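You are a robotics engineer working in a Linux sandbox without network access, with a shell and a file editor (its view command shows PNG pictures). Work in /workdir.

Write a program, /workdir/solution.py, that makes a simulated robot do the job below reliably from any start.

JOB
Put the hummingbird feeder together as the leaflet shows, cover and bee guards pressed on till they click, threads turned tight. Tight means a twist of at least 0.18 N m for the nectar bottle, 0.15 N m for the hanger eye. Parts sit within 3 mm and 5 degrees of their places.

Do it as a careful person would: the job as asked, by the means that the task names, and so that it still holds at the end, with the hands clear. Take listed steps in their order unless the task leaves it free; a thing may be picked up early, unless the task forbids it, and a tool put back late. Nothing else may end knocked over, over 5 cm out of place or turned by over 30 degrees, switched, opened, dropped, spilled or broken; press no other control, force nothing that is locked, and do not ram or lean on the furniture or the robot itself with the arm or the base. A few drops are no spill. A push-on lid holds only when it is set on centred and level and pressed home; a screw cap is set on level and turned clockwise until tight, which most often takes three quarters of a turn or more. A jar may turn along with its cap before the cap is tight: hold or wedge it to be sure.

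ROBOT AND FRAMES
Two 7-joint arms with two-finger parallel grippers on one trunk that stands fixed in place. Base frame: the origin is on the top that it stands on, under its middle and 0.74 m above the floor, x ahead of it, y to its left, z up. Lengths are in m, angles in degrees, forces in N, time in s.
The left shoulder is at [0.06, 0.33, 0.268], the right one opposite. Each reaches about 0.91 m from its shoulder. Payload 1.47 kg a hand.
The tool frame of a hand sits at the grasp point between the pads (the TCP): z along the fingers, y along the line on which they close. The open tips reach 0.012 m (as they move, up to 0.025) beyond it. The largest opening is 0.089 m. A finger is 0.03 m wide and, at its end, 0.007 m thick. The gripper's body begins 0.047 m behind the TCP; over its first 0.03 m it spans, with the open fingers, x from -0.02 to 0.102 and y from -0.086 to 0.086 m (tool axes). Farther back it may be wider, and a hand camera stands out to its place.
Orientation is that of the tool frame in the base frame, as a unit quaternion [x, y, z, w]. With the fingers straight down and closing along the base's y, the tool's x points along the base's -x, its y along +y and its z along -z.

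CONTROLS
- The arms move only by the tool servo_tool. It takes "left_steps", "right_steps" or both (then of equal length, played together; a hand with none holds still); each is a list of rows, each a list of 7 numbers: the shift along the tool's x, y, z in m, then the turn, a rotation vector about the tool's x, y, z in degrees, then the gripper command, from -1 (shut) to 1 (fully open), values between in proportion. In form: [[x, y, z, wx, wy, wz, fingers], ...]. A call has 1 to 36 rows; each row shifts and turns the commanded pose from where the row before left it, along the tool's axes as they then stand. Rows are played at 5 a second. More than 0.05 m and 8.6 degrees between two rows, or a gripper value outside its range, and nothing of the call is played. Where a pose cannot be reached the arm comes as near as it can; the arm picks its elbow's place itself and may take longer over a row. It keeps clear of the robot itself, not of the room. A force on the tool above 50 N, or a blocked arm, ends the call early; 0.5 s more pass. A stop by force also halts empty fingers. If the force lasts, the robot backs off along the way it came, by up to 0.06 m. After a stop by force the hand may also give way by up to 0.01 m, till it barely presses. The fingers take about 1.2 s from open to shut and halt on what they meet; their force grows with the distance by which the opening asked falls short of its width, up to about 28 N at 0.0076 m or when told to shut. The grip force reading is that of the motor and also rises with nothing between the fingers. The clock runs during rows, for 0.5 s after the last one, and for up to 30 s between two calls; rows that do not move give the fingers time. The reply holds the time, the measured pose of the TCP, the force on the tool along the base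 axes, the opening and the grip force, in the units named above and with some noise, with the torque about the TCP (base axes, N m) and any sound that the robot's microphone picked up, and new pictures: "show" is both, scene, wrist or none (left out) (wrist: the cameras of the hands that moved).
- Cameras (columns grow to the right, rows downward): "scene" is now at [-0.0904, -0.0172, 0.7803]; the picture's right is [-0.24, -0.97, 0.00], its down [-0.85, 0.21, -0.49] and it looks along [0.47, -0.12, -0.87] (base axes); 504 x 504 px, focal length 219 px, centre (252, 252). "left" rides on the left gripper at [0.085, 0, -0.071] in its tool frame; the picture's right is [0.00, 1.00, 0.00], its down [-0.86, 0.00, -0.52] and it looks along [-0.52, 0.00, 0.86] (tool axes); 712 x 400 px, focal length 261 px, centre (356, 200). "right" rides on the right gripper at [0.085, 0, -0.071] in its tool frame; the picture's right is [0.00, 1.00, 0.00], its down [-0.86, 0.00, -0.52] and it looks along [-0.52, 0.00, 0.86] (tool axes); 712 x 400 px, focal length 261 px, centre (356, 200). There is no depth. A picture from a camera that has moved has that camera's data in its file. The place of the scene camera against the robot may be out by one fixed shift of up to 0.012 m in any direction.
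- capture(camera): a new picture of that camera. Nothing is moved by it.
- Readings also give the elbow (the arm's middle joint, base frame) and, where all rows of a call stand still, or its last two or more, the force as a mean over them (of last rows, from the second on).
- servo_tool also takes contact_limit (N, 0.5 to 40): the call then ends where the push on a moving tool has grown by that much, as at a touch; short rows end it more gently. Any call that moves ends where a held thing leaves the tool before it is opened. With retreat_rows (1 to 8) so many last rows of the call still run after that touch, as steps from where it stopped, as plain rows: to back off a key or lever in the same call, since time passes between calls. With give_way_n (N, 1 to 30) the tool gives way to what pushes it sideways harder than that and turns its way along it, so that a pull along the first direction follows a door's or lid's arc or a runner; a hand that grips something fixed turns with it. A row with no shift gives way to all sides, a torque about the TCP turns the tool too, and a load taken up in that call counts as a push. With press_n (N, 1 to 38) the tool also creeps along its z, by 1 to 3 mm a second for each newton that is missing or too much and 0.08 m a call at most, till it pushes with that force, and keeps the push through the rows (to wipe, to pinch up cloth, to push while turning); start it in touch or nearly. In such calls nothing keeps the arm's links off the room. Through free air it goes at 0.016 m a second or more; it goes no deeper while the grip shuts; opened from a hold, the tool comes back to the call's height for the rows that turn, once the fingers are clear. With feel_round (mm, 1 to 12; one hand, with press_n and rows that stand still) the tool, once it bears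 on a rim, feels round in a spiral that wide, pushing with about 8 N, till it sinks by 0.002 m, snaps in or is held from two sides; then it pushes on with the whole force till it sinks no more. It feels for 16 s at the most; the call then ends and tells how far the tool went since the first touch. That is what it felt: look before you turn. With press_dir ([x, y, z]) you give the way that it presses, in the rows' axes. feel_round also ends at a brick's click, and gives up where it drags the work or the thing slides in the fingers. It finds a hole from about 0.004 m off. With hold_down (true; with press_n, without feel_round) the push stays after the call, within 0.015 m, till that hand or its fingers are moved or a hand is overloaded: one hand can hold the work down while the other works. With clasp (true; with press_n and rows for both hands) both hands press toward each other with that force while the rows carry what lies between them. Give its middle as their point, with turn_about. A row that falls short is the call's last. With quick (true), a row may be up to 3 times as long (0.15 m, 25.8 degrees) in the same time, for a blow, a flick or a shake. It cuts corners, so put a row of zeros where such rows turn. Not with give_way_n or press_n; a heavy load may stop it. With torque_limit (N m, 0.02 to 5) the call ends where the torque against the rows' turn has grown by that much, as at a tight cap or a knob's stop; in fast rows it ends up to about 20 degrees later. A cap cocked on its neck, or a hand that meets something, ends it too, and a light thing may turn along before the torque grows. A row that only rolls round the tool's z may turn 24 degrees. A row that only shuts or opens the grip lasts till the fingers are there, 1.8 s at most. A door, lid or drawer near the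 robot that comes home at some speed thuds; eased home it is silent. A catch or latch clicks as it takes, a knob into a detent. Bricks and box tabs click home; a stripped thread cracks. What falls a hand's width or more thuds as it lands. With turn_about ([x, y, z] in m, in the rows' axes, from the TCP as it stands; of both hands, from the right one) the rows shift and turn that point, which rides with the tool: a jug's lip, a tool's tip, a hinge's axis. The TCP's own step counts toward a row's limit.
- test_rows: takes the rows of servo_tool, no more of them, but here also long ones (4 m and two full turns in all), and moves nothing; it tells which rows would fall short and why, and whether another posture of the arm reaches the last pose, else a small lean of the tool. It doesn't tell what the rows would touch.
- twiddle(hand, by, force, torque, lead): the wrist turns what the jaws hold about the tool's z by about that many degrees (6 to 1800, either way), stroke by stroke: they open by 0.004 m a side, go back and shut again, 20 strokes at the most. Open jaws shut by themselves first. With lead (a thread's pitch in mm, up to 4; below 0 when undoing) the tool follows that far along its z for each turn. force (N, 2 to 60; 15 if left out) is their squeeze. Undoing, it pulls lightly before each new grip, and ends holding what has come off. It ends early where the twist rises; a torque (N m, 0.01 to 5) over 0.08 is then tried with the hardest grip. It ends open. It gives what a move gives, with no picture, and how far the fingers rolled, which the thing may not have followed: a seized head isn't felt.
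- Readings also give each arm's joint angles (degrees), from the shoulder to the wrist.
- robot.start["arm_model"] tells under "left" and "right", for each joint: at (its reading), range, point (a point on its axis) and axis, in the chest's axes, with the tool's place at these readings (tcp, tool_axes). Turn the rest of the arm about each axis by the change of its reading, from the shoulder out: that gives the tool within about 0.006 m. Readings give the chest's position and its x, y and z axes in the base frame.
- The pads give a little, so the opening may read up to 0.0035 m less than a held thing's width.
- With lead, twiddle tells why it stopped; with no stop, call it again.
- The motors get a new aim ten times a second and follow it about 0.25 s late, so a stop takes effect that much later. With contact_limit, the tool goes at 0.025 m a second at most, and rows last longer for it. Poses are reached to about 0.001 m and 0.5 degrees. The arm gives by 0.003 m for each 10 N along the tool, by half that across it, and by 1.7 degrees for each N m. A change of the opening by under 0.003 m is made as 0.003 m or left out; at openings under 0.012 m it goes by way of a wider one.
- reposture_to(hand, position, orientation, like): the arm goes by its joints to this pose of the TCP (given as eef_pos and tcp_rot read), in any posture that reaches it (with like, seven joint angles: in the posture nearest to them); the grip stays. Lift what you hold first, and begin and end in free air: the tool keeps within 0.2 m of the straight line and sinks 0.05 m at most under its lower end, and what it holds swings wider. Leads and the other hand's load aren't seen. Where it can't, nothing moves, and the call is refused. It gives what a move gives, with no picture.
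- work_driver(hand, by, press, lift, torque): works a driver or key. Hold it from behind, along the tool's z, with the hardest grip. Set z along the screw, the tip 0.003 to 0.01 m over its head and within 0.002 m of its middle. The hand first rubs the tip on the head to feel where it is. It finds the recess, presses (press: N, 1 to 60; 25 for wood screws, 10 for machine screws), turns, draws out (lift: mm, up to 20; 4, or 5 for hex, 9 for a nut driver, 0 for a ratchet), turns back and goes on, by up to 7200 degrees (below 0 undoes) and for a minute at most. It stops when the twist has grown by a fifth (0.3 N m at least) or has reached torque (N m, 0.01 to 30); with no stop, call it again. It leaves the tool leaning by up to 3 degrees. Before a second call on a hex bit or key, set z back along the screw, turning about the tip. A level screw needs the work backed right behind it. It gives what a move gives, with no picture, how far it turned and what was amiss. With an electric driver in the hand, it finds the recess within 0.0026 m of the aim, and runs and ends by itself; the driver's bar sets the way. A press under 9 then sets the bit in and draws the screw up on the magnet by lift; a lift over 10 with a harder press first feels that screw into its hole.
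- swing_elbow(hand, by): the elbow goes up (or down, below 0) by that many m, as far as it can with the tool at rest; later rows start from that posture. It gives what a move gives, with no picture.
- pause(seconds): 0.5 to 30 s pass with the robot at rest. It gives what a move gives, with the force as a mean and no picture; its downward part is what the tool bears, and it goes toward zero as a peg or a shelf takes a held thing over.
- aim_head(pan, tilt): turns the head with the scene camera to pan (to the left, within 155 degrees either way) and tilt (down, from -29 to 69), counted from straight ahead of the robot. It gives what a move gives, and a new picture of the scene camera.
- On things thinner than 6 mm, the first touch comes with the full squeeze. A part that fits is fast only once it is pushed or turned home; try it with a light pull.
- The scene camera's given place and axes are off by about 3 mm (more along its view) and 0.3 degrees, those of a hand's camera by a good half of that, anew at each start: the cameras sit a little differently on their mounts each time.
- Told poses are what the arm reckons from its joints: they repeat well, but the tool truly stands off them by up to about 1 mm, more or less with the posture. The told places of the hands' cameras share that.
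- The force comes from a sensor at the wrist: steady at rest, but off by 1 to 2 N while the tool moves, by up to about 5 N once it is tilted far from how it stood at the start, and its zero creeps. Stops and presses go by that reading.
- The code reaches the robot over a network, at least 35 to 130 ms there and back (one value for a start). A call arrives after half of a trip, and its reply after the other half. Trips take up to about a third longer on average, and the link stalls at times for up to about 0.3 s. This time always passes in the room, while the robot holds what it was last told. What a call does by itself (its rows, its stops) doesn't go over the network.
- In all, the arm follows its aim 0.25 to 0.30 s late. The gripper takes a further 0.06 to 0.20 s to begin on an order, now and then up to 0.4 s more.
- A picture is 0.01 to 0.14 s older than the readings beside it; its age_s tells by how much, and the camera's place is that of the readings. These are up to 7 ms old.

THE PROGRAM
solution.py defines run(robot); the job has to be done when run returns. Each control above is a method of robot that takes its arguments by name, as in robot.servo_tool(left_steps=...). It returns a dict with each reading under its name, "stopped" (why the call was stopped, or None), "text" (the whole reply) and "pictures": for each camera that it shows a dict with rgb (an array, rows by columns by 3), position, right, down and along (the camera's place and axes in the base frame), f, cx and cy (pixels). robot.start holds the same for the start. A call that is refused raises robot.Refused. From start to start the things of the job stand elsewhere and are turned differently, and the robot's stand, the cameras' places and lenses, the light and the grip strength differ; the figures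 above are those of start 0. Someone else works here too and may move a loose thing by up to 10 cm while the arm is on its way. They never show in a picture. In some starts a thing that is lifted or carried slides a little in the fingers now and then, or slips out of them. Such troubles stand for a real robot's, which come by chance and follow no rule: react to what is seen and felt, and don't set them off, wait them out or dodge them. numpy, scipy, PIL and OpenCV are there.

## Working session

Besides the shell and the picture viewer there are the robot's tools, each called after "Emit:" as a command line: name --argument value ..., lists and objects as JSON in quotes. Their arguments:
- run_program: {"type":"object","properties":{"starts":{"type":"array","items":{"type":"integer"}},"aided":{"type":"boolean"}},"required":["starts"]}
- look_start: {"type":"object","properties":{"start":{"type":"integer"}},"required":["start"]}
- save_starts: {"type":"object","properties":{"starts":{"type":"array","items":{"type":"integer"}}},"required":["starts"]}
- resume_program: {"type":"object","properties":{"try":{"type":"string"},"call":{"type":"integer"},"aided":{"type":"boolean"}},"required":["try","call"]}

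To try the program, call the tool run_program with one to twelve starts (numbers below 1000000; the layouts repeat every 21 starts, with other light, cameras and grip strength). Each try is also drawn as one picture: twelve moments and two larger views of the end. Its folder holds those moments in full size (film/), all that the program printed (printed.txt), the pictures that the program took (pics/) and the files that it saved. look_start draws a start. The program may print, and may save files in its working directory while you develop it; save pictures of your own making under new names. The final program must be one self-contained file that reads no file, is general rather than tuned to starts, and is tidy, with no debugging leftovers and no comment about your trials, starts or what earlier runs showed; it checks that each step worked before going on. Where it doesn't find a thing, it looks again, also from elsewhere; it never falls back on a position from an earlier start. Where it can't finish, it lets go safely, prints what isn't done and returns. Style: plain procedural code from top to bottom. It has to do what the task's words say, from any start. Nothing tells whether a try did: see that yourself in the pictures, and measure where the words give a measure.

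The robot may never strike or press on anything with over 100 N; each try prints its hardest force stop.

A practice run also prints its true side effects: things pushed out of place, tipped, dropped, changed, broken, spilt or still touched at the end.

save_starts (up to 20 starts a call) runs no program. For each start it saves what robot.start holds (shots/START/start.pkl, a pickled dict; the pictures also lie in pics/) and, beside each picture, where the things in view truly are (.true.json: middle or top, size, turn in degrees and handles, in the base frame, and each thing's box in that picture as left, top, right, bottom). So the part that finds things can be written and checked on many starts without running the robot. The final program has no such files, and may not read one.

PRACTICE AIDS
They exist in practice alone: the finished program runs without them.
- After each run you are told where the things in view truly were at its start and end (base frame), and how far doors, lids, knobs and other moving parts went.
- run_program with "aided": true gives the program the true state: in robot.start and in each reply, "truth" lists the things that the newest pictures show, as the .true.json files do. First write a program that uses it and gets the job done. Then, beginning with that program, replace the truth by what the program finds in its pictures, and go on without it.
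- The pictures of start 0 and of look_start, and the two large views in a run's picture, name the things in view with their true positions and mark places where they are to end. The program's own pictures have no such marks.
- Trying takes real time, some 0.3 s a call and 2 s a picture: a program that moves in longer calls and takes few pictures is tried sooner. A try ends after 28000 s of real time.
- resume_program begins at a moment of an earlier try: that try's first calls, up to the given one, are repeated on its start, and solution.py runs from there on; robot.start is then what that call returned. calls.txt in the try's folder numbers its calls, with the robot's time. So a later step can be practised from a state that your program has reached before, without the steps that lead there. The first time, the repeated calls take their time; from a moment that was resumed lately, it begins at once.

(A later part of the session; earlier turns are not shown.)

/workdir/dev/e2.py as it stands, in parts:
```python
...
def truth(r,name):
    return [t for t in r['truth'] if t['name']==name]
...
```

Emit:
run_program --starts '[42,43,44,45,46,47,48,49,50,51,52]' --aided true

```text
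start 42: the program ran to its end; ended at 10 s after 4 calls; force stops 0; side effects: none; picture: runs/015_start42/film.png
truly, at the start (base frame, m): feeder basin middle [0.509, -0.17, 0.017], turned 33.0 degrees; perch ring middle [0.288, -0.11, 0.006], turned -87.0 degrees; feeder flower middle [0.156, -0.229, 0.004], turned 169.0 degrees; feeder flower middle [0.36, -0.286, 0.004], turned 151.0 degrees; feeder flower middle [0.265, -0.281, 0.004], turned 80.0 degrees; feeder flower middle [0.552, -0.028, 0.004], turned 5.0 degrees; ant moat middle [0.039, -0.171, 0.007], turned -146.0 degrees; feeder cover middle [0.768, -0.245, 0.018], turned 148.0 degrees; bee guard middle [0.422, -0.308, 0.007], turned 10.0 degrees; bee guard middle [0.505, -0.011, 0.007], turned 177.0 degrees; bee guard middle [0.927, -0.304, 0.007], turned -139.0 degrees; bee guard middle [0.647, -0.177, 0.007], turned 167.0 degrees; bee guard middle [0.522, -0.333, 0.007], turned -23.0 degrees; nectar bottle middle [0.655, 0.048, 0.026], turned -119.0 degrees; hanger eye middle [0.781, -0.028, 0.011], turned -66.0 degrees; leaflet middle [0.28, 0.132, 0.133], turned 5.0 degrees
truly, at the end (base frame, m): feeder basin middle [0.509, -0.17, 0.017], turned 33.0 degrees; perch ring middle [0.288, -0.11, 0.006], turned -87.0 degrees; feeder flower middle [0.156, -0.229, 0.004], turned 169.0 degrees; feeder flower middle [0.36, -0.286, 0.004], turned 151.0 degrees; feeder flower middle [0.265, -0.281, 0.004], turned 80.0 degrees; feeder flower middle [0.552, -0.028, 0.004], turned 5.0 degrees; ant moat middle [0.039, -0.171, 0.007], turned -146.0 degrees; feeder cover middle [0.768, -0.245, 0.018], turned 148.0 degrees; bee guard middle [0.422, -0.308, 0.007], turned 10.0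 degrees; bee guard middle [0.505, -0.011, 0.007], turned 177.0 degrees; bee guard middle [0.927, -0.304, 0.007], turned -139.0 degrees; bee guard middle [0.647, -0.177, 0.007], turned 167.0 degrees; bee guard middle [0.522, -0.333, 0.007], turned -23.0 degrees; nectar bottle middle [0.655, 0.048, 0.026], turned -119.0 degrees; hanger eye middle [0.781, -0.028, 0.011], turned -66.0 degrees
1798151968.1128805

start 43: the program ran to its end; ended at 10 s after 4 calls; force stops 0; side effects: none; picture: runs/015_start43/film.png
truly, at the start (base frame, m): feeder basin middle [0.313, -0.165, 0.017], turned 45.0 degrees; perch ring middle [0.445, -0.325, 0.006], turned 15.0 degrees; feeder flower middle [0.59, -0.229, 0.004], turned 142.0 degrees; feeder flower middle [0.516, -0.16, 0.004], turned -122.0 degrees; feeder flower middle [0.491, -0.536, 0.004], turned -96.0 degrees; feeder flower middle [0.421, 0.015, 0.004], turned 114.0 degrees; feeder flower middle [0.213, -0.238, 0.004], turned -117.0 degrees; ant moat middle [0.615, -0.551, 0.007], turned -27.0 degrees; feeder cover middle [0.085, -0.146, 0.018], turned -46.0 degrees; bee guard middle [0.277, 0.167, 0.007], turned 31.0 degrees; bee guard middle [0.251, 0.097, 0.007], turned -14.0 degrees; bee guard middle [0.321, 0.139, 0.007], turned 89.0 degrees; bee guard middle [0.374, 0.034, 0.007], turned 8.0 degrees; nectar bottle middle [0.081, 0.167, 0.026], turned 99.0 degrees; hanger eye middle [0.292, 0.021, 0.011], turned -141.0 degrees; leaflet middle [0.247, -0.546, 0.133], turned 130.0 degrees
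truly, at the end (base frame, m): feeder basin middle [0.313, -0.165, 0.017], turned 45.0 degrees; perch ring middle [0.445, -0.325, 0.006], turned 15.0 degrees; feeder flower middle [0.59, -0.229, 0.004], turned 142.0 degrees; feeder flower middle [0.516, -0.16, 0.004], turned -122.0 degrees; feeder flower middle [0.491, -0.536, 0.004], turned -96.0 degrees; feeder flower middle [0.421, 0.015, 0.004], turned 114.0 degrees; feeder flower middle [0.213, -0.238, 0.004], turned -117.0 degrees; ant moat middle [0.615, -0.551, 0.007], turned -27.0 degrees; feeder cover middle [0.085, -0.146, 0.018], turned -46.0 degrees; bee guard middle [0.277, 0.167, 0.007], turned 31.0 degrees; bee guard middle [0.251, 0.097, 0.007], turned -14.0 degrees; bee guard middle [0.321, 0.139, 0.007], turned 89.0 degrees; bee guard middle [0.374, 0.034, 0.007], turned 8.0 degrees; nectar bottle middle [0.081, 0.167, 0.026], turned 99.0 degrees; hanger eye middle [0.292, 0.021, 0.011], turned -141.0 degrees
1798151952.2149627

start 44: the program ran to its end; ended at 10 s after 4 calls; force stops 0; side effects: none; picture: runs/015_start44/film.png
truly, at the start (base frame, m): feeder basin middle [0.349, 0.042, 0.017], turned -158.0 degrees; perch ring middle [0.642, 0.122, 0.006], turned 170.0 degrees; feeder flower middle [0.739, 0.353, 0.004], turned -77.0 degrees; feeder flower middle [0.801, 0.056, 0.004], turned 178.0 degrees; feeder flower middle [0.647, 0.286, 0.004], turned 136.0 degrees; feeder flower middle [0.505, 0.213, 0.004], turned -12.0 degrees; feeder flower middle [0.322, 0.251, 0.004], turned 14.0 degrees; ant moat middle [0.876, 0.193, 0.007], turned -107.0 degrees; feeder cover middle [0.131, 0.168, 0.018], turned -95.0 degrees; bee guard middle [0.51, 0.278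, 0.007], turned -34.0 degrees; bee guard middle [0.385, 0.238, 0.007], turned -28.0 degrees; bee guard middle [0.376, 0.157, 0.007], turned 72.0 degrees; nectar bottle middle [0.24, 0.249, 0.026], turned 93.0 degrees; leaflet middle [0.698, -0.158, 0.133], turned -175.0 degrees
truly, at the end (base frame, m): feeder basin middle [0.349, 0.042, 0.017], turned -158.0 degrees; perch ring middle [0.642, 0.122, 0.006], turned 170.0 degrees; feeder flower middle [0.739, 0.353, 0.004], turned -77.0 degrees; feeder flower middle [0.801, 0.056, 0.004], turned 178.0 degrees; feeder flower middle [0.647, 0.286, 0.004], turned 136.0 degrees; feeder flower middle [0.505, 0.213, 0.004], turned -12.0 degrees; feeder flower middle [0.322, 0.251, 0.004], turned 14.0 degrees; ant moat middle [0.876, 0.193, 0.007], turned -107.0 degrees; feeder cover middle [0.131, 0.168, 0.018], turned -95.0 degrees; bee guard middle [0.51, 0.278, 0.007], turned -34.0 degrees; bee guard middle [0.385, 0.238, 0.007], turned -28.0 degrees; bee guard middle [0.376, 0.157, 0.007], turned 72.0 degrees; nectar bottle middle [0.24, 0.249, 0.026], turned 93.0 degrees; leaflet middle [0.698, -0.158, 0.133], turned -175.0 degrees
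1798151946.4948997

start 45: the program ran to its end; ended at 10 s after 4 calls; force stops 0; side effects: none; picture: runs/015_start45/film.png
truly, at the start (base frame, m): feeder basin middle [0.213, -0.46, 0.017], turned -147.0 degrees; perch ring middle [0.291, -0.127, 0.006], turned -160.0 degrees; feeder flower middle [-0.017, -0.201, 0.004], turned -123.0 degrees; feeder flower middle [0.055, -0.206, 0.004], turned 166.0 degrees; feeder flower middle [0.174, -0.238, 0.004], turned -11.0 degrees; feeder flower middle [0.129, -0.052, 0.004], turned -179.0 degrees; feeder flower middle [0.306, -0.346, 0.004], turned -160.0 degrees; ant moat middle [0.092, 0.057, 0.007], turned 51.0 degrees; feeder cover middle [0.474, -0.274, 0.018], turned -165.0 degrees; bee guard middle [0.604, -0.327, 0.007], turned -18.0 degrees; bee guard middle [0.621, -0.384, 0.007], turned -19.0 degrees; bee guard middle [0.513, -0.481, 0.007], turned 41.0 degrees; bee guard middle [0.346, -0.51, 0.007], turned -71.0 degrees; nectar bottle middle [0.697, -0.621, 0.026], turned -161.0 degrees; hanger eye middle [0.492, -0.742, 0.011], turned -78.0 degrees; leaflet middle [0.497, 0.057, 0.133], turned -39.0 degrees
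truly, at the end (base frame, m): feeder basin middle [0.213, -0.46, 0.017], turned -147.0 degrees; perch ring middle [0.291, -0.127, 0.006], turned -160.0 degrees; feeder flower middle [-0.017, -0.201, 0.004], turned -123.0 degrees; feeder flower middle [0.055, -0.206, 0.004], turned 166.0 degrees; feeder flower middle [0.174, -0.238, 0.004], turned -11.0 degrees; feeder flower middle [0.129, -0.052, 0.004], turned -179.0 degrees; feeder flower middle [0.306, -0.346, 0.004], turned -160.0 degrees; ant moat middle [0.092, 0.057, 0.007], turned 51.0 degrees; feeder cover middle [0.474, -0.274, 0.018], turned -165.0 degrees; bee guard middle [0.604, -0.327, 0.007], turned -18.0 degrees; bee guard middle [0.621, -0.384, 0.007], turned -19.0 degrees; bee guard middle [0.513, -0.481, 0.007], turned 41.0 degrees; bee guard middle [0.346, -0.51, 0.007], turned -71.0 degrees; bee guard middle [0.407, -0.504, 0.007], turned -138.0 degrees; nectar bottle middle [0.697, -0.621, 0.026], turned -161.0 degrees; hanger eye middle [0.492, -0.742, 0.011], turned -78.0 degrees
1798151946.9212358

start 46: the program ran to its end; ended at 10 s after 4 calls; force stops 0; side effects: none; picture: runs/015_start46/film.png
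truly, at the start (base frame, m): feeder basin middle [0.32, -0.088, 0.017], turned 134.0 degrees; perch ring middle [0.427, -0.294, 0.006], turned -148.0 degrees; feeder flower middle [0.664, -0.265, 0.004], turned 24.0 degrees; feeder flower middle [0.567, -0.056, 0.004], turned -57.0 degrees; feeder flower middle [0.458, -0.108, 0.004], turned -86.0 degrees; feeder flower middle [0.726, -0.419, 0.004], turned 29.0 degrees; feeder flower middle [0.229, -0.022, 0.004], turned -10.0 degrees; ant moat middle [0.615, -0.177, 0.007], turned -89.0 degrees; feeder cover middle [0.138, -0.184, 0.018], turned 173.0 degrees; bee guard middle [0.533, -0.016, 0.007], turned 169.0 degrees; bee guard middle [0.225, 0.262, 0.007], turned 118.0 degrees; nectar bottle middle [-0.055, 0.245, 0.026], turned -154.0 degrees; hanger eye middle [0.263, 0.095, 0.011], turned -145.0 degrees; leaflet middle [0.288, -0.502, 0.133], turned 138.0 degrees
truly, at the end (base frame, m): feeder basin middle [0.32, -0.088, 0.017], turned 134.0 degrees; perch ring middle [0.427, -0.294, 0.006], turned -148.0 degrees; feeder flower middle [0.664, -0.265, 0.004], turned 24.0 degrees; feeder flower middle [0.567, -0.056, 0.004], turned -57.0 degrees; feeder flower middle [0.458, -0.108, 0.004], turned -86.0 degrees; feeder flower middle [0.726, -0.419, 0.004], turned 29.0 degrees; feeder flower middle [0.229, -0.022, 0.004], turned -10.0 degrees; ant moat middle [0.615, -0.177, 0.007], turned -89.0 degrees; feeder cover middle [0.138, -0.184, 0.018], turned 173.0 degrees; bee guard middle [0.533, -0.016, 0.007], turned 169.0 degrees; bee guard middle [0.225, 0.262, 0.007], turned 118.0 degrees; bee guard middle [0.205, 0.294, 0.007], turned 152.0 degrees; nectar bottle middle [-0.055, 0.245, 0.026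], turned -154.0 degrees; hanger eye middle [0.263, 0.095, 0.011], turned -145.0 degrees
1798151950.8760452

start 47: the program ran to its end; ended at 10 s after 4 calls; force stops 0; side effects: none; picture: runs/015_start47/film.png
truly, at the start (base frame, m): feeder basin middle [0.56, -0.054, 0.017], turned -71.0 degrees; perch ring middle [0.507, -0.335, 0.006], turned 142.0 degrees; feeder flower middle [0.802, -0.264, 0.004], turned -55.0 degrees; feeder flower middle [0.787, -0.344, 0.004], turned -92.0 degrees; feeder flower middle [0.688, -0.388, 0.004], turned 16.0 degrees; feeder flower middle [0.584, -0.215, 0.004], turned 49.0 degrees; feeder flower middle [0.681, -0.203, 0.004], turned 102.0 degrees; ant moat middle [0.783, -0.488, 0.007], turned 17.0 degrees; feeder cover middle [0.3, 0.027, 0.018], turned 140.0 degrees; bee guard middle [0.467, 0.084, 0.007], turned -89.0 degrees; bee guard middle [0.254, 0.152, 0.007], turned 21.0 degrees; bee guard middle [0.403, 0.063, 0.007], turned 138.0 degrees; bee guard middle [0.306, 0.233, 0.007], turned 16.0 degrees; nectar bottle middle [0.373, -0.139, 0.026], turned 49.0 degrees; hanger eye middle [0.232, -0.153, 0.011], turned 93.0 degrees; leaflet middle [0.295, -0.525, 0.133], turned 148.0 degrees
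truly, at the end (base frame, m): feeder basin middle [0.56, -0.054, 0.017], turned -71.0 degrees; perch ring middle [0.507, -0.335, 0.006], turned 142.0 degrees; feeder flower middle [0.802, -0.264, 0.004], turned -55.0 degrees; feeder flower middle [0.787, -0.344, 0.004], turned -92.0 degrees; feeder flower middle [0.688, -0.388, 0.004], turned 16.0 degrees; feeder flower middle [0.584, -0.215, 0.004], turned 49.0 degrees; feeder flower middle [0.681, -0.203, 0.004], turned 102.0 degrees; ant moat middle [0.783, -0.488, 0.007], turned 17.0 degrees; feeder cover middle [0.3, 0.027, 0.018], turned 140.0 degrees; bee guard middle [0.467, 0.084, 0.007], turned -89.0 degrees; bee guard middle [0.254, 0.152, 0.007], turned 21.0 degrees; bee guard middle [0.403, 0.063, 0.007], turned 138.0 degrees; bee guard middle [0.306, 0.233, 0.007], turned 16.0 degrees; bee guard middle [0.209, 0.221, 0.007], turned -135.0 degrees; nectar bottle middle [0.373, -0.139, 0.026], turned 49.0 degrees; hanger eye middle [0.232, -0.153, 0.011], turned 93.0 degrees
1798151978.0149612

start 48: the program ran to its end; ended at 11 s after 4 calls; force stops 0; side effects: none; picture: runs/015_start48/film.png
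truly, at the start (base frame, m): feeder basin middle [0.331, -0.176, 0.017], turned 123.0 degrees; perch ring middle [0.495, -0.322, 0.006], turned 135.0 degrees; feeder flower middle [0.499, -0.103, 0.004], turned 65.0 degrees; feeder flower middle [0.799, -0.394, 0.004], turned -22.0 degrees; feeder flower middle [0.599, -0.138, 0.004], turned -160.0 degrees; feeder flower middle [0.665, -0.206, 0.004], turned 40.0 degrees; feeder flower middle [0.696, -0.358, 0.004], turned -112.0 degrees; ant moat middle [0.617, -0.454, 0.007], turned 171.0 degrees; feeder cover middle [0.27, 0.062, 0.018], turned -44.0 degrees; bee guard middle [0.483, 0.017, 0.007], turned 80.0 degrees; bee guard middle [0.376, 0.017, 0.007], turned 50.0 degrees; nectar bottle middle [0.162, -0.121, 0.026], turned -130.0 degrees; hanger eye middle [0.094, 0.137, 0.011], turned -139.0 degrees; leaflet middle [0.352, -0.517, 0.133], turned 134.0 degrees
truly, at the end (base frame, m): feeder basin middle [0.331, -0.176, 0.017], turned 123.0 degrees; perch ring middle [0.495, -0.322, 0.006], turned 135.0 degrees; feeder flower middle [0.499, -0.103, 0.004], turned 65.0 degrees; feeder flower middle [0.799, -0.394, 0.004], turned -22.0 degrees; feeder flower middle [0.599, -0.138, 0.004], turned -160.0 degrees; feeder flower middle [0.665, -0.206, 0.004], turned 40.0 degrees; feeder flower middle [0.696, -0.358, 0.004], turned -112.0 degrees; ant moat middle [0.617, -0.454, 0.007], turned 171.0 degrees; feeder cover middle [0.27, 0.062, 0.018], turned -44.0 degrees; bee guard middle [0.483, 0.017, 0.007], turned 80.0 degrees; bee guard middle [0.376, 0.017, 0.007], turned 50.0 degrees; nectar bottle middle [0.162, -0.121, 0.026], turned -130.0 degrees; hanger eye middle [0.094, 0.137, 0.011], turned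 -139.0 degrees; leaflet middle [0.352, -0.517, 0.133], turned 134.0 degrees
1798151990.94084

start 49: the program ran to its end; ended at 10 s after 4 calls; force stops 0; side effects: none; picture: runs/015_start49/film.png
truly, at the start (base frame, m): feeder basin middle [0.33, -0.115, 0.017], turned 42.0 degrees; perch ring middle [0.477, -0.354, 0.006], turned -40.0 degrees; feeder flower middle [0.632, -0.22, 0.004], turned 71.0 degrees; feeder flower middle [0.692, -0.259, 0.004], turned -85.0 degrees; feeder flower middle [0.393, 0.004, 0.004], turned -80.0 degrees; feeder flower middle [0.353, 0.106, 0.004], turned 179.0 degrees; feeder flower middle [0.521, -0.138, 0.004], turned -47.0 degrees; ant moat middle [0.594, -0.454, 0.007], turned 104.0 degrees; feeder cover middle [0.118, -0.174, 0.018], turned 143.0 degrees; bee guard middle [0.406, -0.212, 0.007], turned 99.0 degrees; nectar bottle middle [0.282, 0.01, 0.026], turned 50.0 degrees; hanger eye middle [0.22, 0.1, 0.011], turned -13.0 degrees; leaflet middle [0.315, -0.556, 0.133], turned 139.0 degrees
truly, at the end (base frame, m): feeder basin middle [0.33, -0.115, 0.017], turned 42.0 degrees; perch ring middle [0.477, -0.354, 0.006], turned -40.0 degrees; feeder flower middle [0.632, -0.22, 0.004], turned 71.0 degrees; feeder flower middle [0.692, -0.259, 0.004], turned -85.0 degrees; feeder flower middle [0.393, 0.004, 0.004], turned -80.0 degrees; feeder flower middle [0.353, 0.106, 0.004], turned 179.0 degrees; feeder flower middle [0.521, -0.138, 0.004], turned -47.0 degrees; ant moat middle [0.594, -0.454, 0.007], turned 104.0 degrees; feeder cover middle [0.118, -0.174, 0.018], turned 143.0 degrees; bee guard middle [0.406, -0.212, 0.007], turned 99.0 degrees; nectar bottle middle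 [0.282, 0.01, 0.026], turned 50.0 degrees; hanger eye middle [0.22, 0.1, 0.011], turned -13.0 degrees
1798151996.4333122

start 50: the program ran to its end; ended at 10 s after 4 calls; force stops 0; side effects: none; picture: runs/015_start50/film.png
truly, at the start (base frame, m): feeder basin middle [0.44, 0.153, 0.017], turned -171.0 degrees; perch ring middle [0.654, 0.11, 0.006], turned -105.0 degrees; feeder flower middle [0.626, 0.341, 0.004], turned -38.0 degrees; feeder flower middle [0.535, 0.266, 0.004], turned 117.0 degrees; feeder flower middle [0.738, 0.3, 0.004], turned -36.0 degrees; feeder flower middle [0.34, 0.357, 0.004], turned 114.0 degrees; ant moat middle [0.864, 0.29, 0.007], turned 93.0 degrees; feeder cover middle [0.232, 0.192, 0.018], turned -3.0 degrees; bee guard middle [0.412, 0.261, 0.007], turned 141.0 degrees; bee guard middle [0.335, 0.304, 0.007], turned -169.0 degrees; nectar bottle middle [0.168, 0.009, 0.026], turned 6.0 degrees; hanger eye middle [0.294, -0.033, 0.011], turned -126.0 degrees; leaflet middle [0.579, -0.209, 0.133], turned 166.0 degrees
truly, at the end (base frame, m): feeder basin middle [0.44, 0.153, 0.017], turned -171.0 degrees; perch ring middle [0.654, 0.11, 0.006], turned -105.0 degrees; feeder flower middle [0.626, 0.341, 0.004], turned -38.0 degrees; feeder flower middle [0.814, 0.214, 0.004], turned -112.0 degrees; feeder flower middle [0.535, 0.266, 0.004], turned 117.0 degrees; feeder flower middle [0.738, 0.3, 0.004], turned -36.0 degrees; feeder flower middle [0.34, 0.357, 0.004], turned 114.0 degrees; ant moat middle [0.864, 0.29, 0.007], turned 93.0 degrees; feeder cover middle [0.232, 0.192, 0.018], turned -3.0 degrees; bee guard middle [0.412, 0.261, 0.007], turned 141.0 degrees; bee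 guard middle [0.335, 0.304, 0.007], turned -169.0 degrees; nectar bottle middle [0.168, 0.009, 0.026], turned 6.0 degrees; hanger eye middle [0.294, -0.033, 0.011], turned -126.0 degrees; leaflet middle [0.579, -0.209, 0.133], turned 166.0 degrees
1798151969.6635358

start 51: the program ran to its end; ended at 10 s after 4 calls; force stops 0; side effects: none; picture: runs/015_start51/film.png
truly, at the start (base frame, m): feeder basin middle [0.411, 0.197, 0.017], turned 24.0 degrees; perch ring middle [0.62, 0.078, 0.006], turned 178.0 degrees; feeder flower middle [0.758, 0.119, 0.004], turned 118.0 degrees; feeder flower middle [0.757, 0.055, 0.004], turned -177.0 degrees; feeder flower middle [0.705, 0.339, 0.004], turned -175.0 degrees; feeder flower middle [0.49, 0.342, 0.004], turned 153.0 degrees; ant moat middle [0.692, 0.227, 0.007], turned 110.0 degrees; feeder cover middle [0.305, -0.075, 0.018], turned 4.0 degrees; nectar bottle middle [0.012, 0.205, 0.026], turned 143.0 degrees; hanger eye middle [0.105, -0.03, 0.011], turned 140.0 degrees; leaflet middle [0.661, -0.165, 0.133], turned 171.0 degrees
truly, at the end (base frame, m): feeder basin middle [0.411, 0.197, 0.017], turned 24.0 degrees; perch ring middle [0.62, 0.078, 0.006], turned 178.0 degrees; feeder flower middle [0.758, 0.119, 0.004], turned 118.0 degrees; feeder flower middle [0.757, 0.055, 0.004], turned -177.0 degrees; feeder flower middle [0.705, 0.339, 0.004], turned -175.0 degrees; feeder flower middle [0.49, 0.342, 0.004], turned 153.0 degrees; ant moat middle [0.692, 0.227, 0.007], turned 110.0 degrees; feeder cover middle [0.305, -0.075, 0.018], turned 4.0 degrees; nectar bottle middle [0.012, 0.205, 0.026], turned 143.0 degrees; hanger eye middle [0.105, -0.03, 0.011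], turned 140.0 degrees; leaflet middle [0.661, -0.165, 0.133], turned 171.0 degrees
1798151993.6930952

start 52: the program ran to its end; ended at 9 s after 4 calls; force stops 0; side effects: none; picture: runs/015_start52/film.png
truly, at the start (base frame, m): feeder basin middle [0.309, 0.127, 0.017], turned 174.0 degrees; perch ring middle [0.519, 0.132, 0.006], turned -178.0 degrees; feeder flower middle [0.598, 0.267, 0.004], turned 131.0 degrees; feeder flower middle [0.426, 0.348, 0.004], turned 28.0 degrees; feeder flower middle [0.36, 0.247, 0.004], turned 88.0 degrees; feeder flower middle [0.758, 0.285, 0.004], turned 8.0 degrees; ant moat middle [0.669, 0.072, 0.007], turned -91.0 degrees; feeder cover middle [-0.11, 0.262, 0.018], turned -48.0 degrees; bee guard middle [0.278, 0.368, 0.007], turned 83.0 degrees; bee guard middle [0.267, 0.266, 0.007], turned -120.0 degrees; nectar bottle middle [-0.177, 0.059, 0.026], turned 90.0 degrees; hanger eye middle [0.151, 0.19, 0.011], turned -64.0 degrees; leaflet middle [0.497, -0.129, 0.133], turned 176.0 degrees
truly, at the end (base frame, m): feeder basin middle [0.309, 0.127, 0.017], turned 174.0 degrees; perch ring middle [0.519, 0.132, 0.006], turned -178.0 degrees; feeder flower middle [0.598, 0.267, 0.004], turned 131.0 degrees; feeder flower middle [0.786, 0.218, 0.004], turned 38.0 degrees; feeder flower middle [0.426, 0.348, 0.004], turned 28.0 degrees; feeder flower middle [0.36, 0.247, 0.004], turned 88.0 degrees; feeder flower middle [0.758, 0.285, 0.004], turned 8.0 degrees; ant moat middle [0.669, 0.072, 0.007], turned -91.0 degrees; feeder cover middle [-0.11, 0.262, 0.018], turned -48.0 degrees; bee guard middle [0.278, 0.368, 0.007], turned 83.0 degrees; bee guard middle [0.267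, 0.266, 0.007], turned -120.0 degrees; nectar bottle middle [-0.177, 0.059, 0.026], turned 90.0 degrees; hanger eye middle [0.151, 0.19, 0.011], turned -64.0 degrees; leaflet middle [0.497, -0.129, 0.133], turned 176.0 degrees
1798151973.5218463
```

```bash
cd /workdir; tail -qn1 runs/0*_start{4,5}?/printed.txt
```

```text
1798151968.1128805
1798151952.2149627
1798151946.4948997
1798151946.9212358
1798151950.8760452
1798151978.0149612
1798151990.94084
1798151996.4333122
1798151969.6635358
1798151993.6930952
1798151973.5218463
```

Emit:
run_program --starts '[53,54,55,56,57,58,59,60,61,62]' --aided true

```text
start 53: the program ran to its end; ended at 10 s after 4 calls; force stops 0; side effects: none; picture: runs/016_start53/film.png
truly, at the start (base frame, m): feeder basin middle [0.476, -0.186, 0.017], turned -19.0 degrees; perch ring middle [0.277, -0.114, 0.006], turned 5.0 degrees; feeder flower middle [0.309, -0.32, 0.004], turned 78.0 degrees; feeder flower middle [0.359, -0.38, 0.004], turned -50.0 degrees; feeder flower middle [0.448, -0.34, 0.004], turned -39.0 degrees; feeder flower middle [0.44, -0.062, 0.004], turned -50.0 degrees; feeder flower middle [0.204, -0.253, 0.004], turned 83.0 degrees; ant moat middle [0.077, -0.192, 0.007], turned -2.0 degrees; feeder cover middle [0.698, -0.036, 0.018], turned 99.0 degrees; bee guard middle [0.714, -0.241, 0.007], turned 80.0 degrees; bee guard middle [0.545, -0.362, 0.007], turned 94.0 degrees; bee guard middle [0.574, -0.064, 0.007], turned -162.0 degrees; bee guard middle [0.746, -0.144, 0.007], turned 91.0 degrees; bee guard middle [0.496, -0.343, 0.007], turned -31.0 degrees; nectar bottle middle [0.871, -0.058, 0.026], turned 78.0 degrees; hanger eye middle [0.619, -0.294, 0.011],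 turned -24.0 degrees
truly, at the end (base frame, m): feeder basin middle [0.476, -0.186, 0.017], turned -19.0 degrees; perch ring middle [0.277, -0.114, 0.006], turned 5.0 degrees; feeder flower middle [0.309, -0.32, 0.004], turned 78.0 degrees; feeder flower middle [0.359, -0.38, 0.004], turned -50.0 degrees; feeder flower middle [0.448, -0.34, 0.004], turned -39.0 degrees; feeder flower middle [0.44, -0.062, 0.004], turned -50.0 degrees; feeder flower middle [0.204, -0.253, 0.004], turned 83.0 degrees; ant moat middle [0.077, -0.192, 0.007], turned -2.0 degrees; feeder cover middle [0.698, -0.036, 0.018], turned 99.0 degrees; bee guard middle [0.714, -0.241, 0.007], turned 80.0 degrees; bee guard middle [0.545, -0.362, 0.007], turned 94.0 degrees; bee guard middle [0.574, -0.064, 0.007], turned -162.0 degrees; bee guard middle [0.746, -0.144, 0.007], turned 91.0 degrees; bee guard middle [0.496, -0.343, 0.007], turned -31.0 degrees; nectar bottle middle [0.871, -0.058, 0.026], turned 78.0 degrees; hanger eye middle [0.619, -0.294, 0.011], turned -24.0 degrees
1798152088.1289403

start 54: the program ran to its end; ended at 10 s after 4 calls; force stops 0; side effects: none; picture: runs/016_start54/film.png
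truly, at the start (base frame, m): feeder basin middle [0.217, 0.192, 0.017], turned 179.0 degrees; perch ring middle [0.238, -0.035, 0.006], turned 179.0 degrees; feeder flower middle [0.399, -0.022, 0.004], turned 11.0 degrees; feeder flower middle [0.031, -0.147, 0.004], turned 162.0 degrees; feeder flower middle [0.206, -0.217, 0.004], turned 83.0 degrees; feeder flower middle [0.379, 0.079, 0.004], turned -122.0 degrees; feeder flower middle [0.089, 0.17, 0.004], turned 13.0 degrees; ant moat middle [0.345, -0.295, 0.007], turned 48.0 degrees; feeder cover middle [0.24, 0.373, 0.018], turned 66.0 degrees; bee guard middle [0.402, 0.15, 0.007], turned 158.0 degrees; bee guard middle [0.079, 0.427, 0.007], turned -40.0 degrees; bee guard middle [0.147, 0.555, 0.007], turned -58.0 degrees; bee guard middle [0.125, 0.616, 0.007], turned 47.0 degrees; bee guard middle [0.368, 0.452, 0.007], turned -119.0 degrees; nectar bottle middle [0.279, 0.525, 0.026], turned -163.0 degrees; hanger eye middle [0.397, 0.279, 0.011], turned -68.0 degrees
truly, at the end (base frame, m): feeder basin middle [0.217, 0.192, 0.017], turned 179.0 degrees; perch ring middle [0.238, -0.035, 0.006], turned 179.0 degrees; feeder flower middle [0.399, -0.022, 0.004], turned 11.0 degrees; feeder flower middle [0.031, -0.147, 0.004], turned 162.0 degrees; feeder flower middle [0.206, -0.217, 0.004], turned 83.0 degrees; feeder flower middle [0.379, 0.079, 0.004], turned -122.0 degrees; feeder flower middle [0.089, 0.17, 0.004], turned 13.0 degrees; ant moat middle [0.345, -0.295, 0.007], turned 48.0 degrees; feeder cover middle [0.24, 0.373, 0.018], turned 66.0 degrees; bee guard middle [0.402, 0.15, 0.007], turned 158.0 degrees; bee guard middle [0.079, 0.427, 0.007], turned -40.0 degrees; bee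 guard middle [0.147, 0.555, 0.007], turned -58.0 degrees; bee guard middle [0.125, 0.616, 0.007], turned 47.0 degrees; bee guard middle [0.368, 0.452, 0.007], turned -119.0 degrees; nectar bottle middle [0.279, 0.525, 0.026], turned -163.0 degrees; hanger eye middle [0.397, 0.279, 0.011], turned -68.0 degrees
1798152045.7680392

start 55: the program ran to its end; ended at 10 s after 4 calls; force stops 0; side effects: none; picture: runs/016_start55/film.png
truly, at the start (base frame, m): feeder basin middle [0.394, -0.079, 0.017], turned -135.0 degrees; perch ring middle [0.522, -0.23, 0.006], turned -147.0 degrees; feeder flower middle [0.529, 0.039, 0.004], turned -86.0 degrees; feeder flower middle [0.702, -0.335, 0.004], turned -5.0 degrees; feeder flower middle [0.479, -0.019, 0.004], turned -27.0 degrees; feeder flower middle [0.731, -0.235, 0.004], turned 82.0 degrees; feeder flower middle [0.375, 0.118, 0.004], turned -131.0 degrees; ant moat middle [0.57, -0.421, 0.007], turned -160.0 degrees; feeder cover middle [0.128, -0.186, 0.018], turned 169.0 degrees; bee guard middle [0.318, 0.166, 0.007], turned -126.0 degrees; bee guard middle [0.225, 0.246, 0.007], turned 72.0 degrees; bee guard middle [0.275, 0.19, 0.007], turned 68.0 degrees; bee guard middle [0.445, 0.139, 0.007], turned 140.0 degrees; nectar bottle middle [0.252, 0.011, 0.026], turned -12.0 degrees; hanger eye middle [0.093, 0.05, 0.011], turned -27.0 degrees; leaflet middle [0.379, -0.514, 0.133], turned 139.0 degrees
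truly, at the end (base frame, m): feeder basin middle [0.394, -0.079, 0.017], turned -135.0 degrees; perch ring middle [0.522, -0.23, 0.006], turned -147.0 degrees; feeder flower middle [0.529, 0.039, 0.004], turned -86.0 degrees; feeder flower middle [0.702, -0.335, 0.004], turned -5.0 degrees; feeder flower middle [0.479, -0.019, 0.004], turned -27.0 degrees; feeder flower middle [0.731, -0.235, 0.004], turned 82.0 degrees; feeder flower middle [0.375, 0.118, 0.004], turned -131.0 degrees; ant moat middle [0.57, -0.421, 0.007], turned -160.0 degrees; feeder cover middle [0.128, -0.186, 0.018], turned 169.0 degrees; bee guard middle [0.318, 0.166, 0.007], turned -126.0 degrees; bee guard middle [0.225, 0.246, 0.007], turned 72.0 degrees; bee guard middle [0.275, 0.19, 0.007], turned 68.0 degrees; bee guard middle [0.445, 0.139, 0.007], turned 140.0 degrees; nectar bottle middle [0.252, 0.011, 0.026], turned -12.0 degrees; hanger eye middle [0.093, 0.05, 0.011], turned -27.0 degrees
1798152045.6180987

start 56: the program ran to its end; ended at 11 s after 4 calls; force stops 0; side effects: none; picture: runs/016_start56/film.png
truly, at the start (base frame, m): feeder basin middle [0.403, -0.203, 0.017], turned -141.0 degrees; perch ring middle [0.569, -0.3, 0.006], turned -44.0 degrees; feeder flower middle [0.63, -0.475, 0.004], turned -162.0 degrees; feeder flower middle [0.598, -0.121, 0.004], turned 19.0 degrees; feeder flower middle [0.461, -0.075, 0.004], turned -94.0 degrees; feeder flower middle [0.671, -0.416, 0.004], turned 112.0 degrees; feeder flower middle [0.707, -0.344, 0.004], turned -99.0 degrees; ant moat middle [0.685, -0.165, 0.007], turned 50.0 degrees; feeder cover middle [0.248, -0.124, 0.018], turned -139.0 degrees; bee guard middle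 [0.514, -0.163, 0.007], turned -121.0 degrees; bee guard middle [0.381, 0.192, 0.007], turned 22.0 degrees; bee guard middle [0.656, -0.064, 0.007], turned -48.0 degrees; bee guard middle [0.299, 0.121, 0.007], turned -140.0 degrees; nectar bottle middle [0.171, 0.057, 0.026], turned 115.0 degrees; hanger eye middle [0.493, 0.064, 0.011], turned 23.0 degrees; leaflet middle [0.389, -0.526, 0.133], turned 135.0 degrees
truly, at the end (base frame, m): feeder basin middle [0.403, -0.203, 0.017], turned -141.0 degrees; perch ring middle [0.569, -0.3, 0.006], turned -44.0 degrees; feeder flower middle [0.63, -0.475, 0.004], turned -162.0 degrees; feeder flower middle [0.598, -0.121, 0.004], turned 19.0 degrees; feeder flower middle [0.461, -0.075, 0.004], turned -94.0 degrees; feeder flower middle [0.671, -0.416, 0.004], turned 112.0 degrees; feeder flower middle [0.707, -0.344, 0.004], turned -99.0 degrees; ant moat middle [0.685, -0.165, 0.007], turned 50.0 degrees; feeder cover middle [0.248, -0.124, 0.018], turned -139.0 degrees; bee guard middle [0.514, -0.163, 0.007], turned -121.0 degrees; bee guard middle [0.381, 0.192, 0.007], turned 22.0 degrees; bee guard middle [0.656, -0.064, 0.007], turned -48.0 degrees; bee guard middle [0.299, 0.121, 0.007], turned -140.0 degrees; nectar bottle middle [0.171, 0.057, 0.026], turned 115.0 degrees; hanger eye middle [0.493, 0.064, 0.011], turned 23.0 degrees
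1798152045.4542396

start 57: the program ran to its end; ended at 10 s after 4 calls; force stops 0; side effects: none; picture: runs/016_start57/film.png
truly, at the start (base frame, m): feeder basin middle [0.309, -0.188, 0.017], turned 44.0 degrees; perch ring middle [0.46, -0.339, 0.006], turned 135.0 degrees; feeder flower middle [0.454, -0.154, 0.004], turned 102.0 degrees; feeder flower middle [0.678, -0.368, 0.004], turned 78.0 degrees; feeder flower middle [0.562, -0.166, 0.004], turned -44.0 degrees; feeder flower middle [0.714, -0.246, 0.004], turned -44.0 degrees; feeder flower middle [0.651, -0.295, 0.004], turned -120.0 degrees; ant moat middle [0.528, -0.502, 0.007], turned -22.0 degrees; feeder cover middle [0.12, -0.09, 0.018], turned -45.0 degrees; bee guard middle [0.432, -0.198, 0.007], turned 119.0 degrees; bee guard middle [0.515, -0.067, 0.007], turned 169.0 degrees; bee guard middle [0.435, -0.053, 0.007], turned 55.0 degrees; bee guard middle [0.381, 0.048, 0.007], turned -153.0 degrees; nectar bottle middle [0.139, 0.132, 0.026], turned -38.0 degrees; hanger eye middle [0.325, -0.008, 0.011], turned -139.0 degrees; leaflet middle [0.318, -0.589, 0.133], turned 116.0 degrees
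truly, at the end (base frame, m): feeder basin middle [0.309, -0.188, 0.017], turned 44.0 degrees; perch ring middle [0.46, -0.339, 0.006], turned 135.0 degrees; feeder flower middle [0.454, -0.154, 0.004], turned 102.0 degrees; feeder flower middle [0.678, -0.368, 0.004], turned 78.0 degrees; feeder flower middle [0.562, -0.166, 0.004], turned -44.0 degrees; feeder flower middle [0.714, -0.246, 0.004], turned -44.0 degrees; feeder flower middle [0.651, -0.295, 0.004], turned -120.0 degrees; ant moat middle [0.528, -0.502, 0.007], turned -22.0 degrees; feeder cover middle [0.12, -0.09, 0.018], turned -45.0 degrees; bee guard middle [0.432, -0.198, 0.007], turned 119.0 degrees; bee guard middle [0.515, -0.067, 0.007], turned 169.0 degrees; bee guard middle [0.435, -0.053, 0.007], turned 55.0 degrees; bee guard middle [0.381, 0.048, 0.007], turned -153.0 degrees; nectar bottle middle [0.139, 0.132, 0.026], turned -38.0 degrees; hanger eye middle [0.325, -0.008, 0.011], turned -139.0 degrees; leaflet middle [0.318, -0.589, 0.133], turned 116.0 degrees
1798152090.749704

start 58: the program ran to its end; ended at 10 s after 4 calls; force stops 0; side effects: none; picture: runs/016_start58/film.png
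truly, at the start (base frame, m): feeder basin middle [0.2, -0.152, 0.017], turned 101.0 degrees; perch ring middle [0.108, -0.496, 0.006], turned 6.0 degrees; feeder flower middle [0.274, -0.661, 0.004], turned -10.0 degrees; feeder flower middle [0.087, -0.218, 0.004], turned 158.0 degrees; feeder flower middle [0.131, -0.658, 0.004], turned -166.0 degrees; feeder flower middle [0.333, -0.475, 0.004], turned -115.0 degrees; feeder flower middle [0.186, -0.275, 0.004], turned -31.0 degrees; ant moat middle [0.269, -0.359, 0.007], turned 48.0 degrees; feeder cover middle [0.173, 0.045, 0.018], turned 171.0 degrees; bee guard middle [0.357, -0.191, 0.007], turned -2.0 degrees; nectar bottle middle [0.187, 0.21, 0.026], turned -24.0 degrees; hanger eye middle [0.051, 0.157, 0.011], turned -54.0 degrees
truly, at the end (base frame, m): feeder basin middle [0.2, -0.152, 0.017], turned 101.0 degrees; perch ring middle [0.108, -0.496, 0.006], turned 6.0 degrees; feeder flower middle [0.274, -0.661, 0.004], turned -10.0 degrees; feeder flower middle [0.087, -0.218, 0.004], turned 158.0 degrees; feeder flower middle [0.131, -0.658, 0.004], turned -166.0 degrees; feeder flower middle [0.333, -0.475, 0.004], turned -115.0 degrees; feeder flower middle [0.186, -0.275, 0.004], turned -31.0 degrees; ant moat middle [0.269, -0.359, 0.007], turned 48.0 degrees; feeder cover middle [0.173, 0.045, 0.018], turned 171.0 degrees; bee guard middle [0.357, -0.191, 0.007], turned -2.0 degrees; bee guard middle [0.337, 0.016, 0.007], turned 79.0 degrees; nectar bottle middle [0.187, 0.21, 0.026], turned -24.0 degrees; hanger eye middle [0.051, 0.157, 0.011], turned -54.0 degrees
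1798152044.3141766

start 59: the program ran to its end; ended at 10 s after 4 calls; force stops 0; side effects: none; picture: runs/016_start59/film.png
truly, at the start (base frame, m): feeder basin middle [0.381, -0.12, 0.017], turned 110.0 degrees; perch ring middle [0.578, -0.295, 0.006], turned 33.0 degrees; feeder flower middle [0.814, -0.269, 0.004], turned -10.0 degrees; feeder flower middle [0.626, -0.101, 0.004], turned -136.0 degrees; feeder flower middle [0.452, 0.031, 0.004], turned 153.0 degrees; feeder flower middle [0.557, -0.087, 0.004], turned 90.0 degrees; feeder flower middle [0.476, 0.097, 0.004], turned -123.0 degrees; ant moat middle [0.647, -0.477, 0.007], turned -60.0 degrees; feeder cover middle [0.171, -0.002, 0.018], turned -140.0 degrees; bee guard middle [0.503, -0.02, 0.007], turned 28.0 degrees; bee guard middle [0.427, 0.137, 0.007], turned 175.0 degrees; bee guard middle [0.399, 0.045, 0.007], turned -13.0 degrees; nectar bottle middle [0.03, 0.156, 0.026], turned 26.0 degrees; hanger eye middle [0.338, 0.047, 0.011], turned 155.0 degrees; leaflet middle [0.327, -0.462, 0.133], turned 131.0 degrees
truly, at the end (base frame, m): feeder basin middle [0.381, -0.12, 0.017], turned 110.0 degrees; perch ring middle [0.578, -0.295, 0.006], turned 33.0 degrees; feeder flower middle [0.814, -0.269, 0.004], turned -10.0 degrees; feeder flower middle [0.626, -0.101, 0.004], turned -136.0 degrees; feeder flower middle [0.452, 0.031, 0.004], turned 153.0 degrees; feeder flower middle [0.557, -0.087, 0.004], turned 90.0 degrees; feeder flower middle [0.476, 0.097, 0.004], turned -123.0 degrees; ant moat middle [0.647, -0.477, 0.007], turned -60.0 degrees; feeder cover middle [0.171, -0.002, 0.018], turned -140.0 degrees; bee guard middle [0.503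, -0.02, 0.007], turned 28.0 degrees; bee guard middle [0.427, 0.137, 0.007], turned 175.0 degrees; bee guard middle [0.399, 0.045, 0.007], turned -13.0 degrees; nectar bottle middle [0.03, 0.156, 0.026], turned 26.0 degrees; hanger eye middle [0.338, 0.047, 0.011], turned 155.0 degrees
1798152069.3762753

start 60: the program ran to its end; ended at 10 s after 4 calls; force stops 0; side effects: none; picture: runs/016_start60/film.png
truly, at the start (base frame, m): feeder basin middle [0.392, -0.111, 0.017], turned -134.0 degrees; perch ring middle [0.504, -0.274, 0.006], turned -146.0 degrees; feeder flower middle [0.619, -0.408, 0.004], turned -133.0 degrees; feeder flower middle [0.663, -0.316, 0.004], turned 23.0 degrees; feeder flower middle [0.633, -0.159, 0.004], turned 64.0 degrees; feeder flower middle [0.524, -0.061, 0.004], turned -42.0 degrees; feeder flower middle [0.684, -0.242, 0.004], turned 18.0 degrees; ant moat middle [0.774, -0.264, 0.007], turned 32.0 degrees; feeder cover middle [0.283, 0.027, 0.018], turned 38.0 degrees; bee guard middle [0.338, 0.179, 0.007], turned -70.0 degrees; bee guard middle [0.444, 0.038, 0.007], turned 4.0 degrees; bee guard middle [0.482, -0.011, 0.007], turned 164.0 degrees; nectar bottle middle [0.183, 0.28, 0.026], turned 65.0 degrees; hanger eye middle [0.375, 0.227, 0.011], turned 167.0 degrees; leaflet middle [0.321, -0.519, 0.133], turned 150.0 degrees
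truly, at the end (base frame, m): feeder basin middle [0.392, -0.111, 0.017], turned -134.0 degrees; perch ring middle [0.504, -0.274, 0.006], turned -146.0 degrees; feeder flower middle [0.619, -0.408, 0.004], turned -133.0 degrees; feeder flower middle [0.663, -0.316, 0.004], turned 23.0 degrees; feeder flower middle [0.633, -0.159, 0.004], turned 64.0 degrees; feeder flower middle [0.524, -0.061, 0.004], turned -42.0 degrees; feeder flower middle [0.684, -0.242, 0.004], turned 18.0 degrees; ant moat middle [0.774, -0.264, 0.007], turned 32.0 degrees; feeder cover middle [0.283, 0.027, 0.018], turned 38.0 degrees; bee guard middle [0.338, 0.179, 0.007], turned -70.0 degrees; bee guard middle [0.444, 0.038, 0.007], turned 4.0 degrees; bee guard middle [0.482, -0.011, 0.007], turned 164.0 degrees; nectar bottle middle [0.183, 0.28, 0.026], turned 65.0 degrees; hanger eye middle [0.375, 0.227, 0.011], turned 167.0 degrees; leaflet middle [0.321, -0.519, 0.133], turned 150.0 degrees
1798152069.8020368

start 61: the program ran to its end; ended at 10 s after 4 calls; force stops 0; side effects: none; picture: runs/016_start61/film.png
truly, at the start (base frame, m): feeder basin middle [0.381, -0.106, 0.017], turned 132.0 degrees; perch ring middle [0.493, -0.278, 0.006], turned -133.0 degrees; feeder flower middle [0.742, -0.266, 0.004], turned -148.0 degrees; feeder flower middle [0.571, -0.122, 0.004], turned 108.0 degrees; feeder flower middle [0.533, -0.052, 0.004], turned 4.0 degrees; feeder flower middle [0.722, -0.346, 0.004], turned 62.0 degrees; feeder flower middle [0.645, -0.204, 0.004], turned 9.0 degrees; ant moat middle [0.594, -0.389, 0.007], turned 125.0 degrees; feeder cover middle [0.261, 0.032, 0.018], turned 53.0 degrees; bee guard middle [0.405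, 0.145, 0.007], turned -86.0 degrees; bee guard middle [0.384, 0.193, 0.007], turned -53.0 degrees; bee guard middle [0.463, -0.016, 0.007], turned 46.0 degrees; bee guard middle [0.432, 0.06, 0.007], turned 33.0 degrees; nectar bottle middle [0.23, 0.269, 0.026], turned 106.0 degrees; hanger eye middle [0.107, 0.14, 0.011], turned 68.0 degrees; leaflet middle [0.401, -0.498, 0.133], turned 133.0 degrees
truly, at the end (base frame, m): feeder basin middle [0.381, -0.106, 0.017], turned 132.0 degrees; perch ring middle [0.493, -0.278, 0.006], turned -133.0 degrees; feeder flower middle [0.742, -0.266, 0.004], turned -148.0 degrees; feeder flower middle [0.571, -0.122, 0.004], turned 108.0 degrees; feeder flower middle [0.533, -0.052, 0.004], turned 4.0 degrees; feeder flower middle [0.722, -0.346, 0.004], turned 62.0 degrees; feeder flower middle [0.645, -0.204, 0.004], turned 9.0 degrees; ant moat middle [0.594, -0.389, 0.007], turned 125.0 degrees; feeder cover middle [0.261, 0.032, 0.018], turned 53.0 degrees; bee guard middle [0.405, 0.145, 0.007], turned -86.0 degrees; bee guard middle [0.384, 0.193, 0.007], turned -53.0 degrees; bee guard middle [0.463, -0.016, 0.007], turned 46.0 degrees; bee guard middle [0.432, 0.06, 0.007], turned 33.0 degrees; nectar bottle middle [0.23, 0.269, 0.026], turned 106.0 degrees; hanger eye middle [0.107, 0.14, 0.011], turned 68.0 degrees; leaflet middle [0.401, -0.498, 0.133], turned 133.0 degrees
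1798152069.5519314

start 62: the program ran to its end; ended at 10 s after 4 calls; force stops 0; side effects: none; picture: runs/016_start62/film.png
truly, at the start (base frame, m): feeder basin middle [0.322, -0.166, 0.017], turned -48.0 degrees; perch ring middle [0.466, -0.308, 0.006], turned 148.0 degrees; feeder flower middle [0.67, -0.275, 0.004], turned 170.0 degrees; feeder flower middle [0.598, -0.396, 0.004], turned 79.0 degrees; feeder flower middle [0.735, -0.353, 0.004], turned -130.0 degrees; feeder flower middle [0.618, -0.124, 0.004], turned 94.0 degrees; feeder flower middle [0.47, -0.05, 0.004], turned 57.0 degrees; ant moat middle [0.556, -0.492, 0.007], turned 179.0 degrees; feeder cover middle [0.122, -0.128, 0.018], turned 41.0 degrees; bee guard middle [0.335, 0.013, 0.007], turned -71.0 degrees; bee guard middle [0.474, -0.11, 0.007], turned -115.0 degrees; bee guard middle [0.433, -0.085, 0.007], turned 37.0 degrees; nectar bottle middle [0.243, -0.003, 0.026], turned -44.0 degrees; hanger eye middle [0.149, 0.096, 0.011], turned 91.0 degrees; leaflet middle [0.239, -0.595, 0.133], turned 140.0 degrees
truly, at the end (base frame, m): feeder basin middle [0.322, -0.166, 0.017], turned -48.0 degrees; perch ring middle [0.466, -0.308, 0.006], turned 148.0 degrees; feeder flower middle [0.67, -0.275, 0.004], turned 170.0 degrees; feeder flower middle [0.598, -0.396, 0.004], turned 79.0 degrees; feeder flower middle [0.735, -0.353, 0.004], turned -130.0 degrees; feeder flower middle [0.618, -0.124, 0.004], turned 94.0 degrees; feeder flower middle [0.47, -0.05, 0.004], turned 57.0 degrees; ant moat middle [0.556, -0.492, 0.007], turned 179.0 degrees; feeder cover middle [0.122, -0.128, 0.018], turned 41.0 degrees; bee guard middle [0.335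, 0.013, 0.007], turned -71.0 degrees; bee guard middle [0.474, -0.11, 0.007], turned -115.0 degrees; bee guard middle [0.433, -0.085, 0.007], turned 37.0 degrees; nectar bottle middle [0.243, -0.003, 0.026], turned -44.0 degrees; hanger eye middle [0.149, 0.096, 0.011], turned 91.0 degrees
1798152067.018375
```

```bash
cd /workdir
cat > dev/data.py <<'EOF'
import pickle, glob, json, numpy as np
def rundir(L): return glob.glob(f'/workdir/runs/01[56]_start{42+L}')[0]
def views(L):
    out=[]
    for f in sorted(glob.glob(rundir(L)+'/p0*.pkl')):
        c,r,t=pickle.load(open(f,'rb')); c={k:(np.array(v) if k in('position','right','down','along') else v) for k,v in c.items()}
        c['name']=f.split('_')[-1][:-4]; out.append((c,r,t))
    return out
SHORT={'feeder basin':'basin','perch ring':'ring','feeder flower':'flower','ant moat':'moat','feeder cover':'cover','bee guard':'guard','nectar bottle':'bottle','hanger eye':'eye','leaflet':'leaflet'}
if __name__=='__main__':
    T={}
    for L in range(21):
        al=[t for c,r,tt in views(L) for t in (tt or [])]
        for s in (L,L+21):
            for f in glob.glob(f'/workdir/shots/{s}/pics/*.true.json'):
                j=json.load(open(f)); al+= j if isinstance(j,list) else j['things']
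        u=[]
        for t in al:
            if not any(t['name']==v['name'] and np.linalg.norm(np.array(t['centre'])-v['centre'])<0.01 for v in u): u.append(t)
        T[L]=[dict(kind=SHORT[t['name']],p=np.array(t['centre']),yaw=t['yaw'],size=t['size']) for t in u]
        print(L,len(u),[(t['p'][:2].tolist(),t['yaw'],t['size']) for t in T[L] if t['kind']=='leaflet'])
    pickle.dump(T,open('/workdir/tmp/truth.pkl','wb'))
else:
    TRUTH=pickle.load(open('/workdir/tmp/truth.pkl','rb'))
EOF
python dev/data.py
```

```text
0 17 [([0.28, 0.132], 5.0, [0.42, 0.193, 0.265])]
1 17 [([0.247, -0.546], 130.0, [0.42, 0.193, 0.265])]
2 16 [([0.698, -0.158], -175.0, [0.42, 0.193, 0.265])]
3 17 [([0.497, 0.057], -39.0, [0.42, 0.193, 0.265])]
4 17 [([0.288, -0.502], 138.0, [0.42, 0.193, 0.265])]
5 17 [([0.295, -0.525], 148.0, [0.42, 0.193, 0.265])]
6 17 [([0.352, -0.517], 134.0, [0.42, 0.193, 0.265])]
7 17 [([0.315, -0.556], 139.0, [0.42, 0.193, 0.265])]
8 16 [([0.579, -0.209], 166.0, [0.42, 0.193, 0.265])]
9 16 [([0.661, -0.165], 171.0, [0.42, 0.193, 0.265])]
10 17 [([0.497, -0.129], 176.0, [0.42, 0.193, 0.265])]
11 17 [([0.365, 0.144], -5.0, [0.42, 0.193, 0.265])]
12 16 []
13 16 [([0.379, -0.514], 139.0, [0.42, 0.193, 0.265])]
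14 17 [([0.389, -0.526], 135.0, [0.42, 0.193, 0.265])]
15 17 [([0.318, -0.589], 116.0, [0.42, 0.193, 0.265])]
16 16 []
17 17 [([0.327, -0.462], 131.0, [0.42, 0.193, 0.265])]
18 17 [([0.321, -0.519], 150.0, [0.42, 0.193, 0.265])]
19 17 [([0.401, -0.498], 133.0, [0.42, 0.193, 0.265])]
20 17 [([0.239, -0.595], 140.0, [0.42, 0.193, 0.265])]
```

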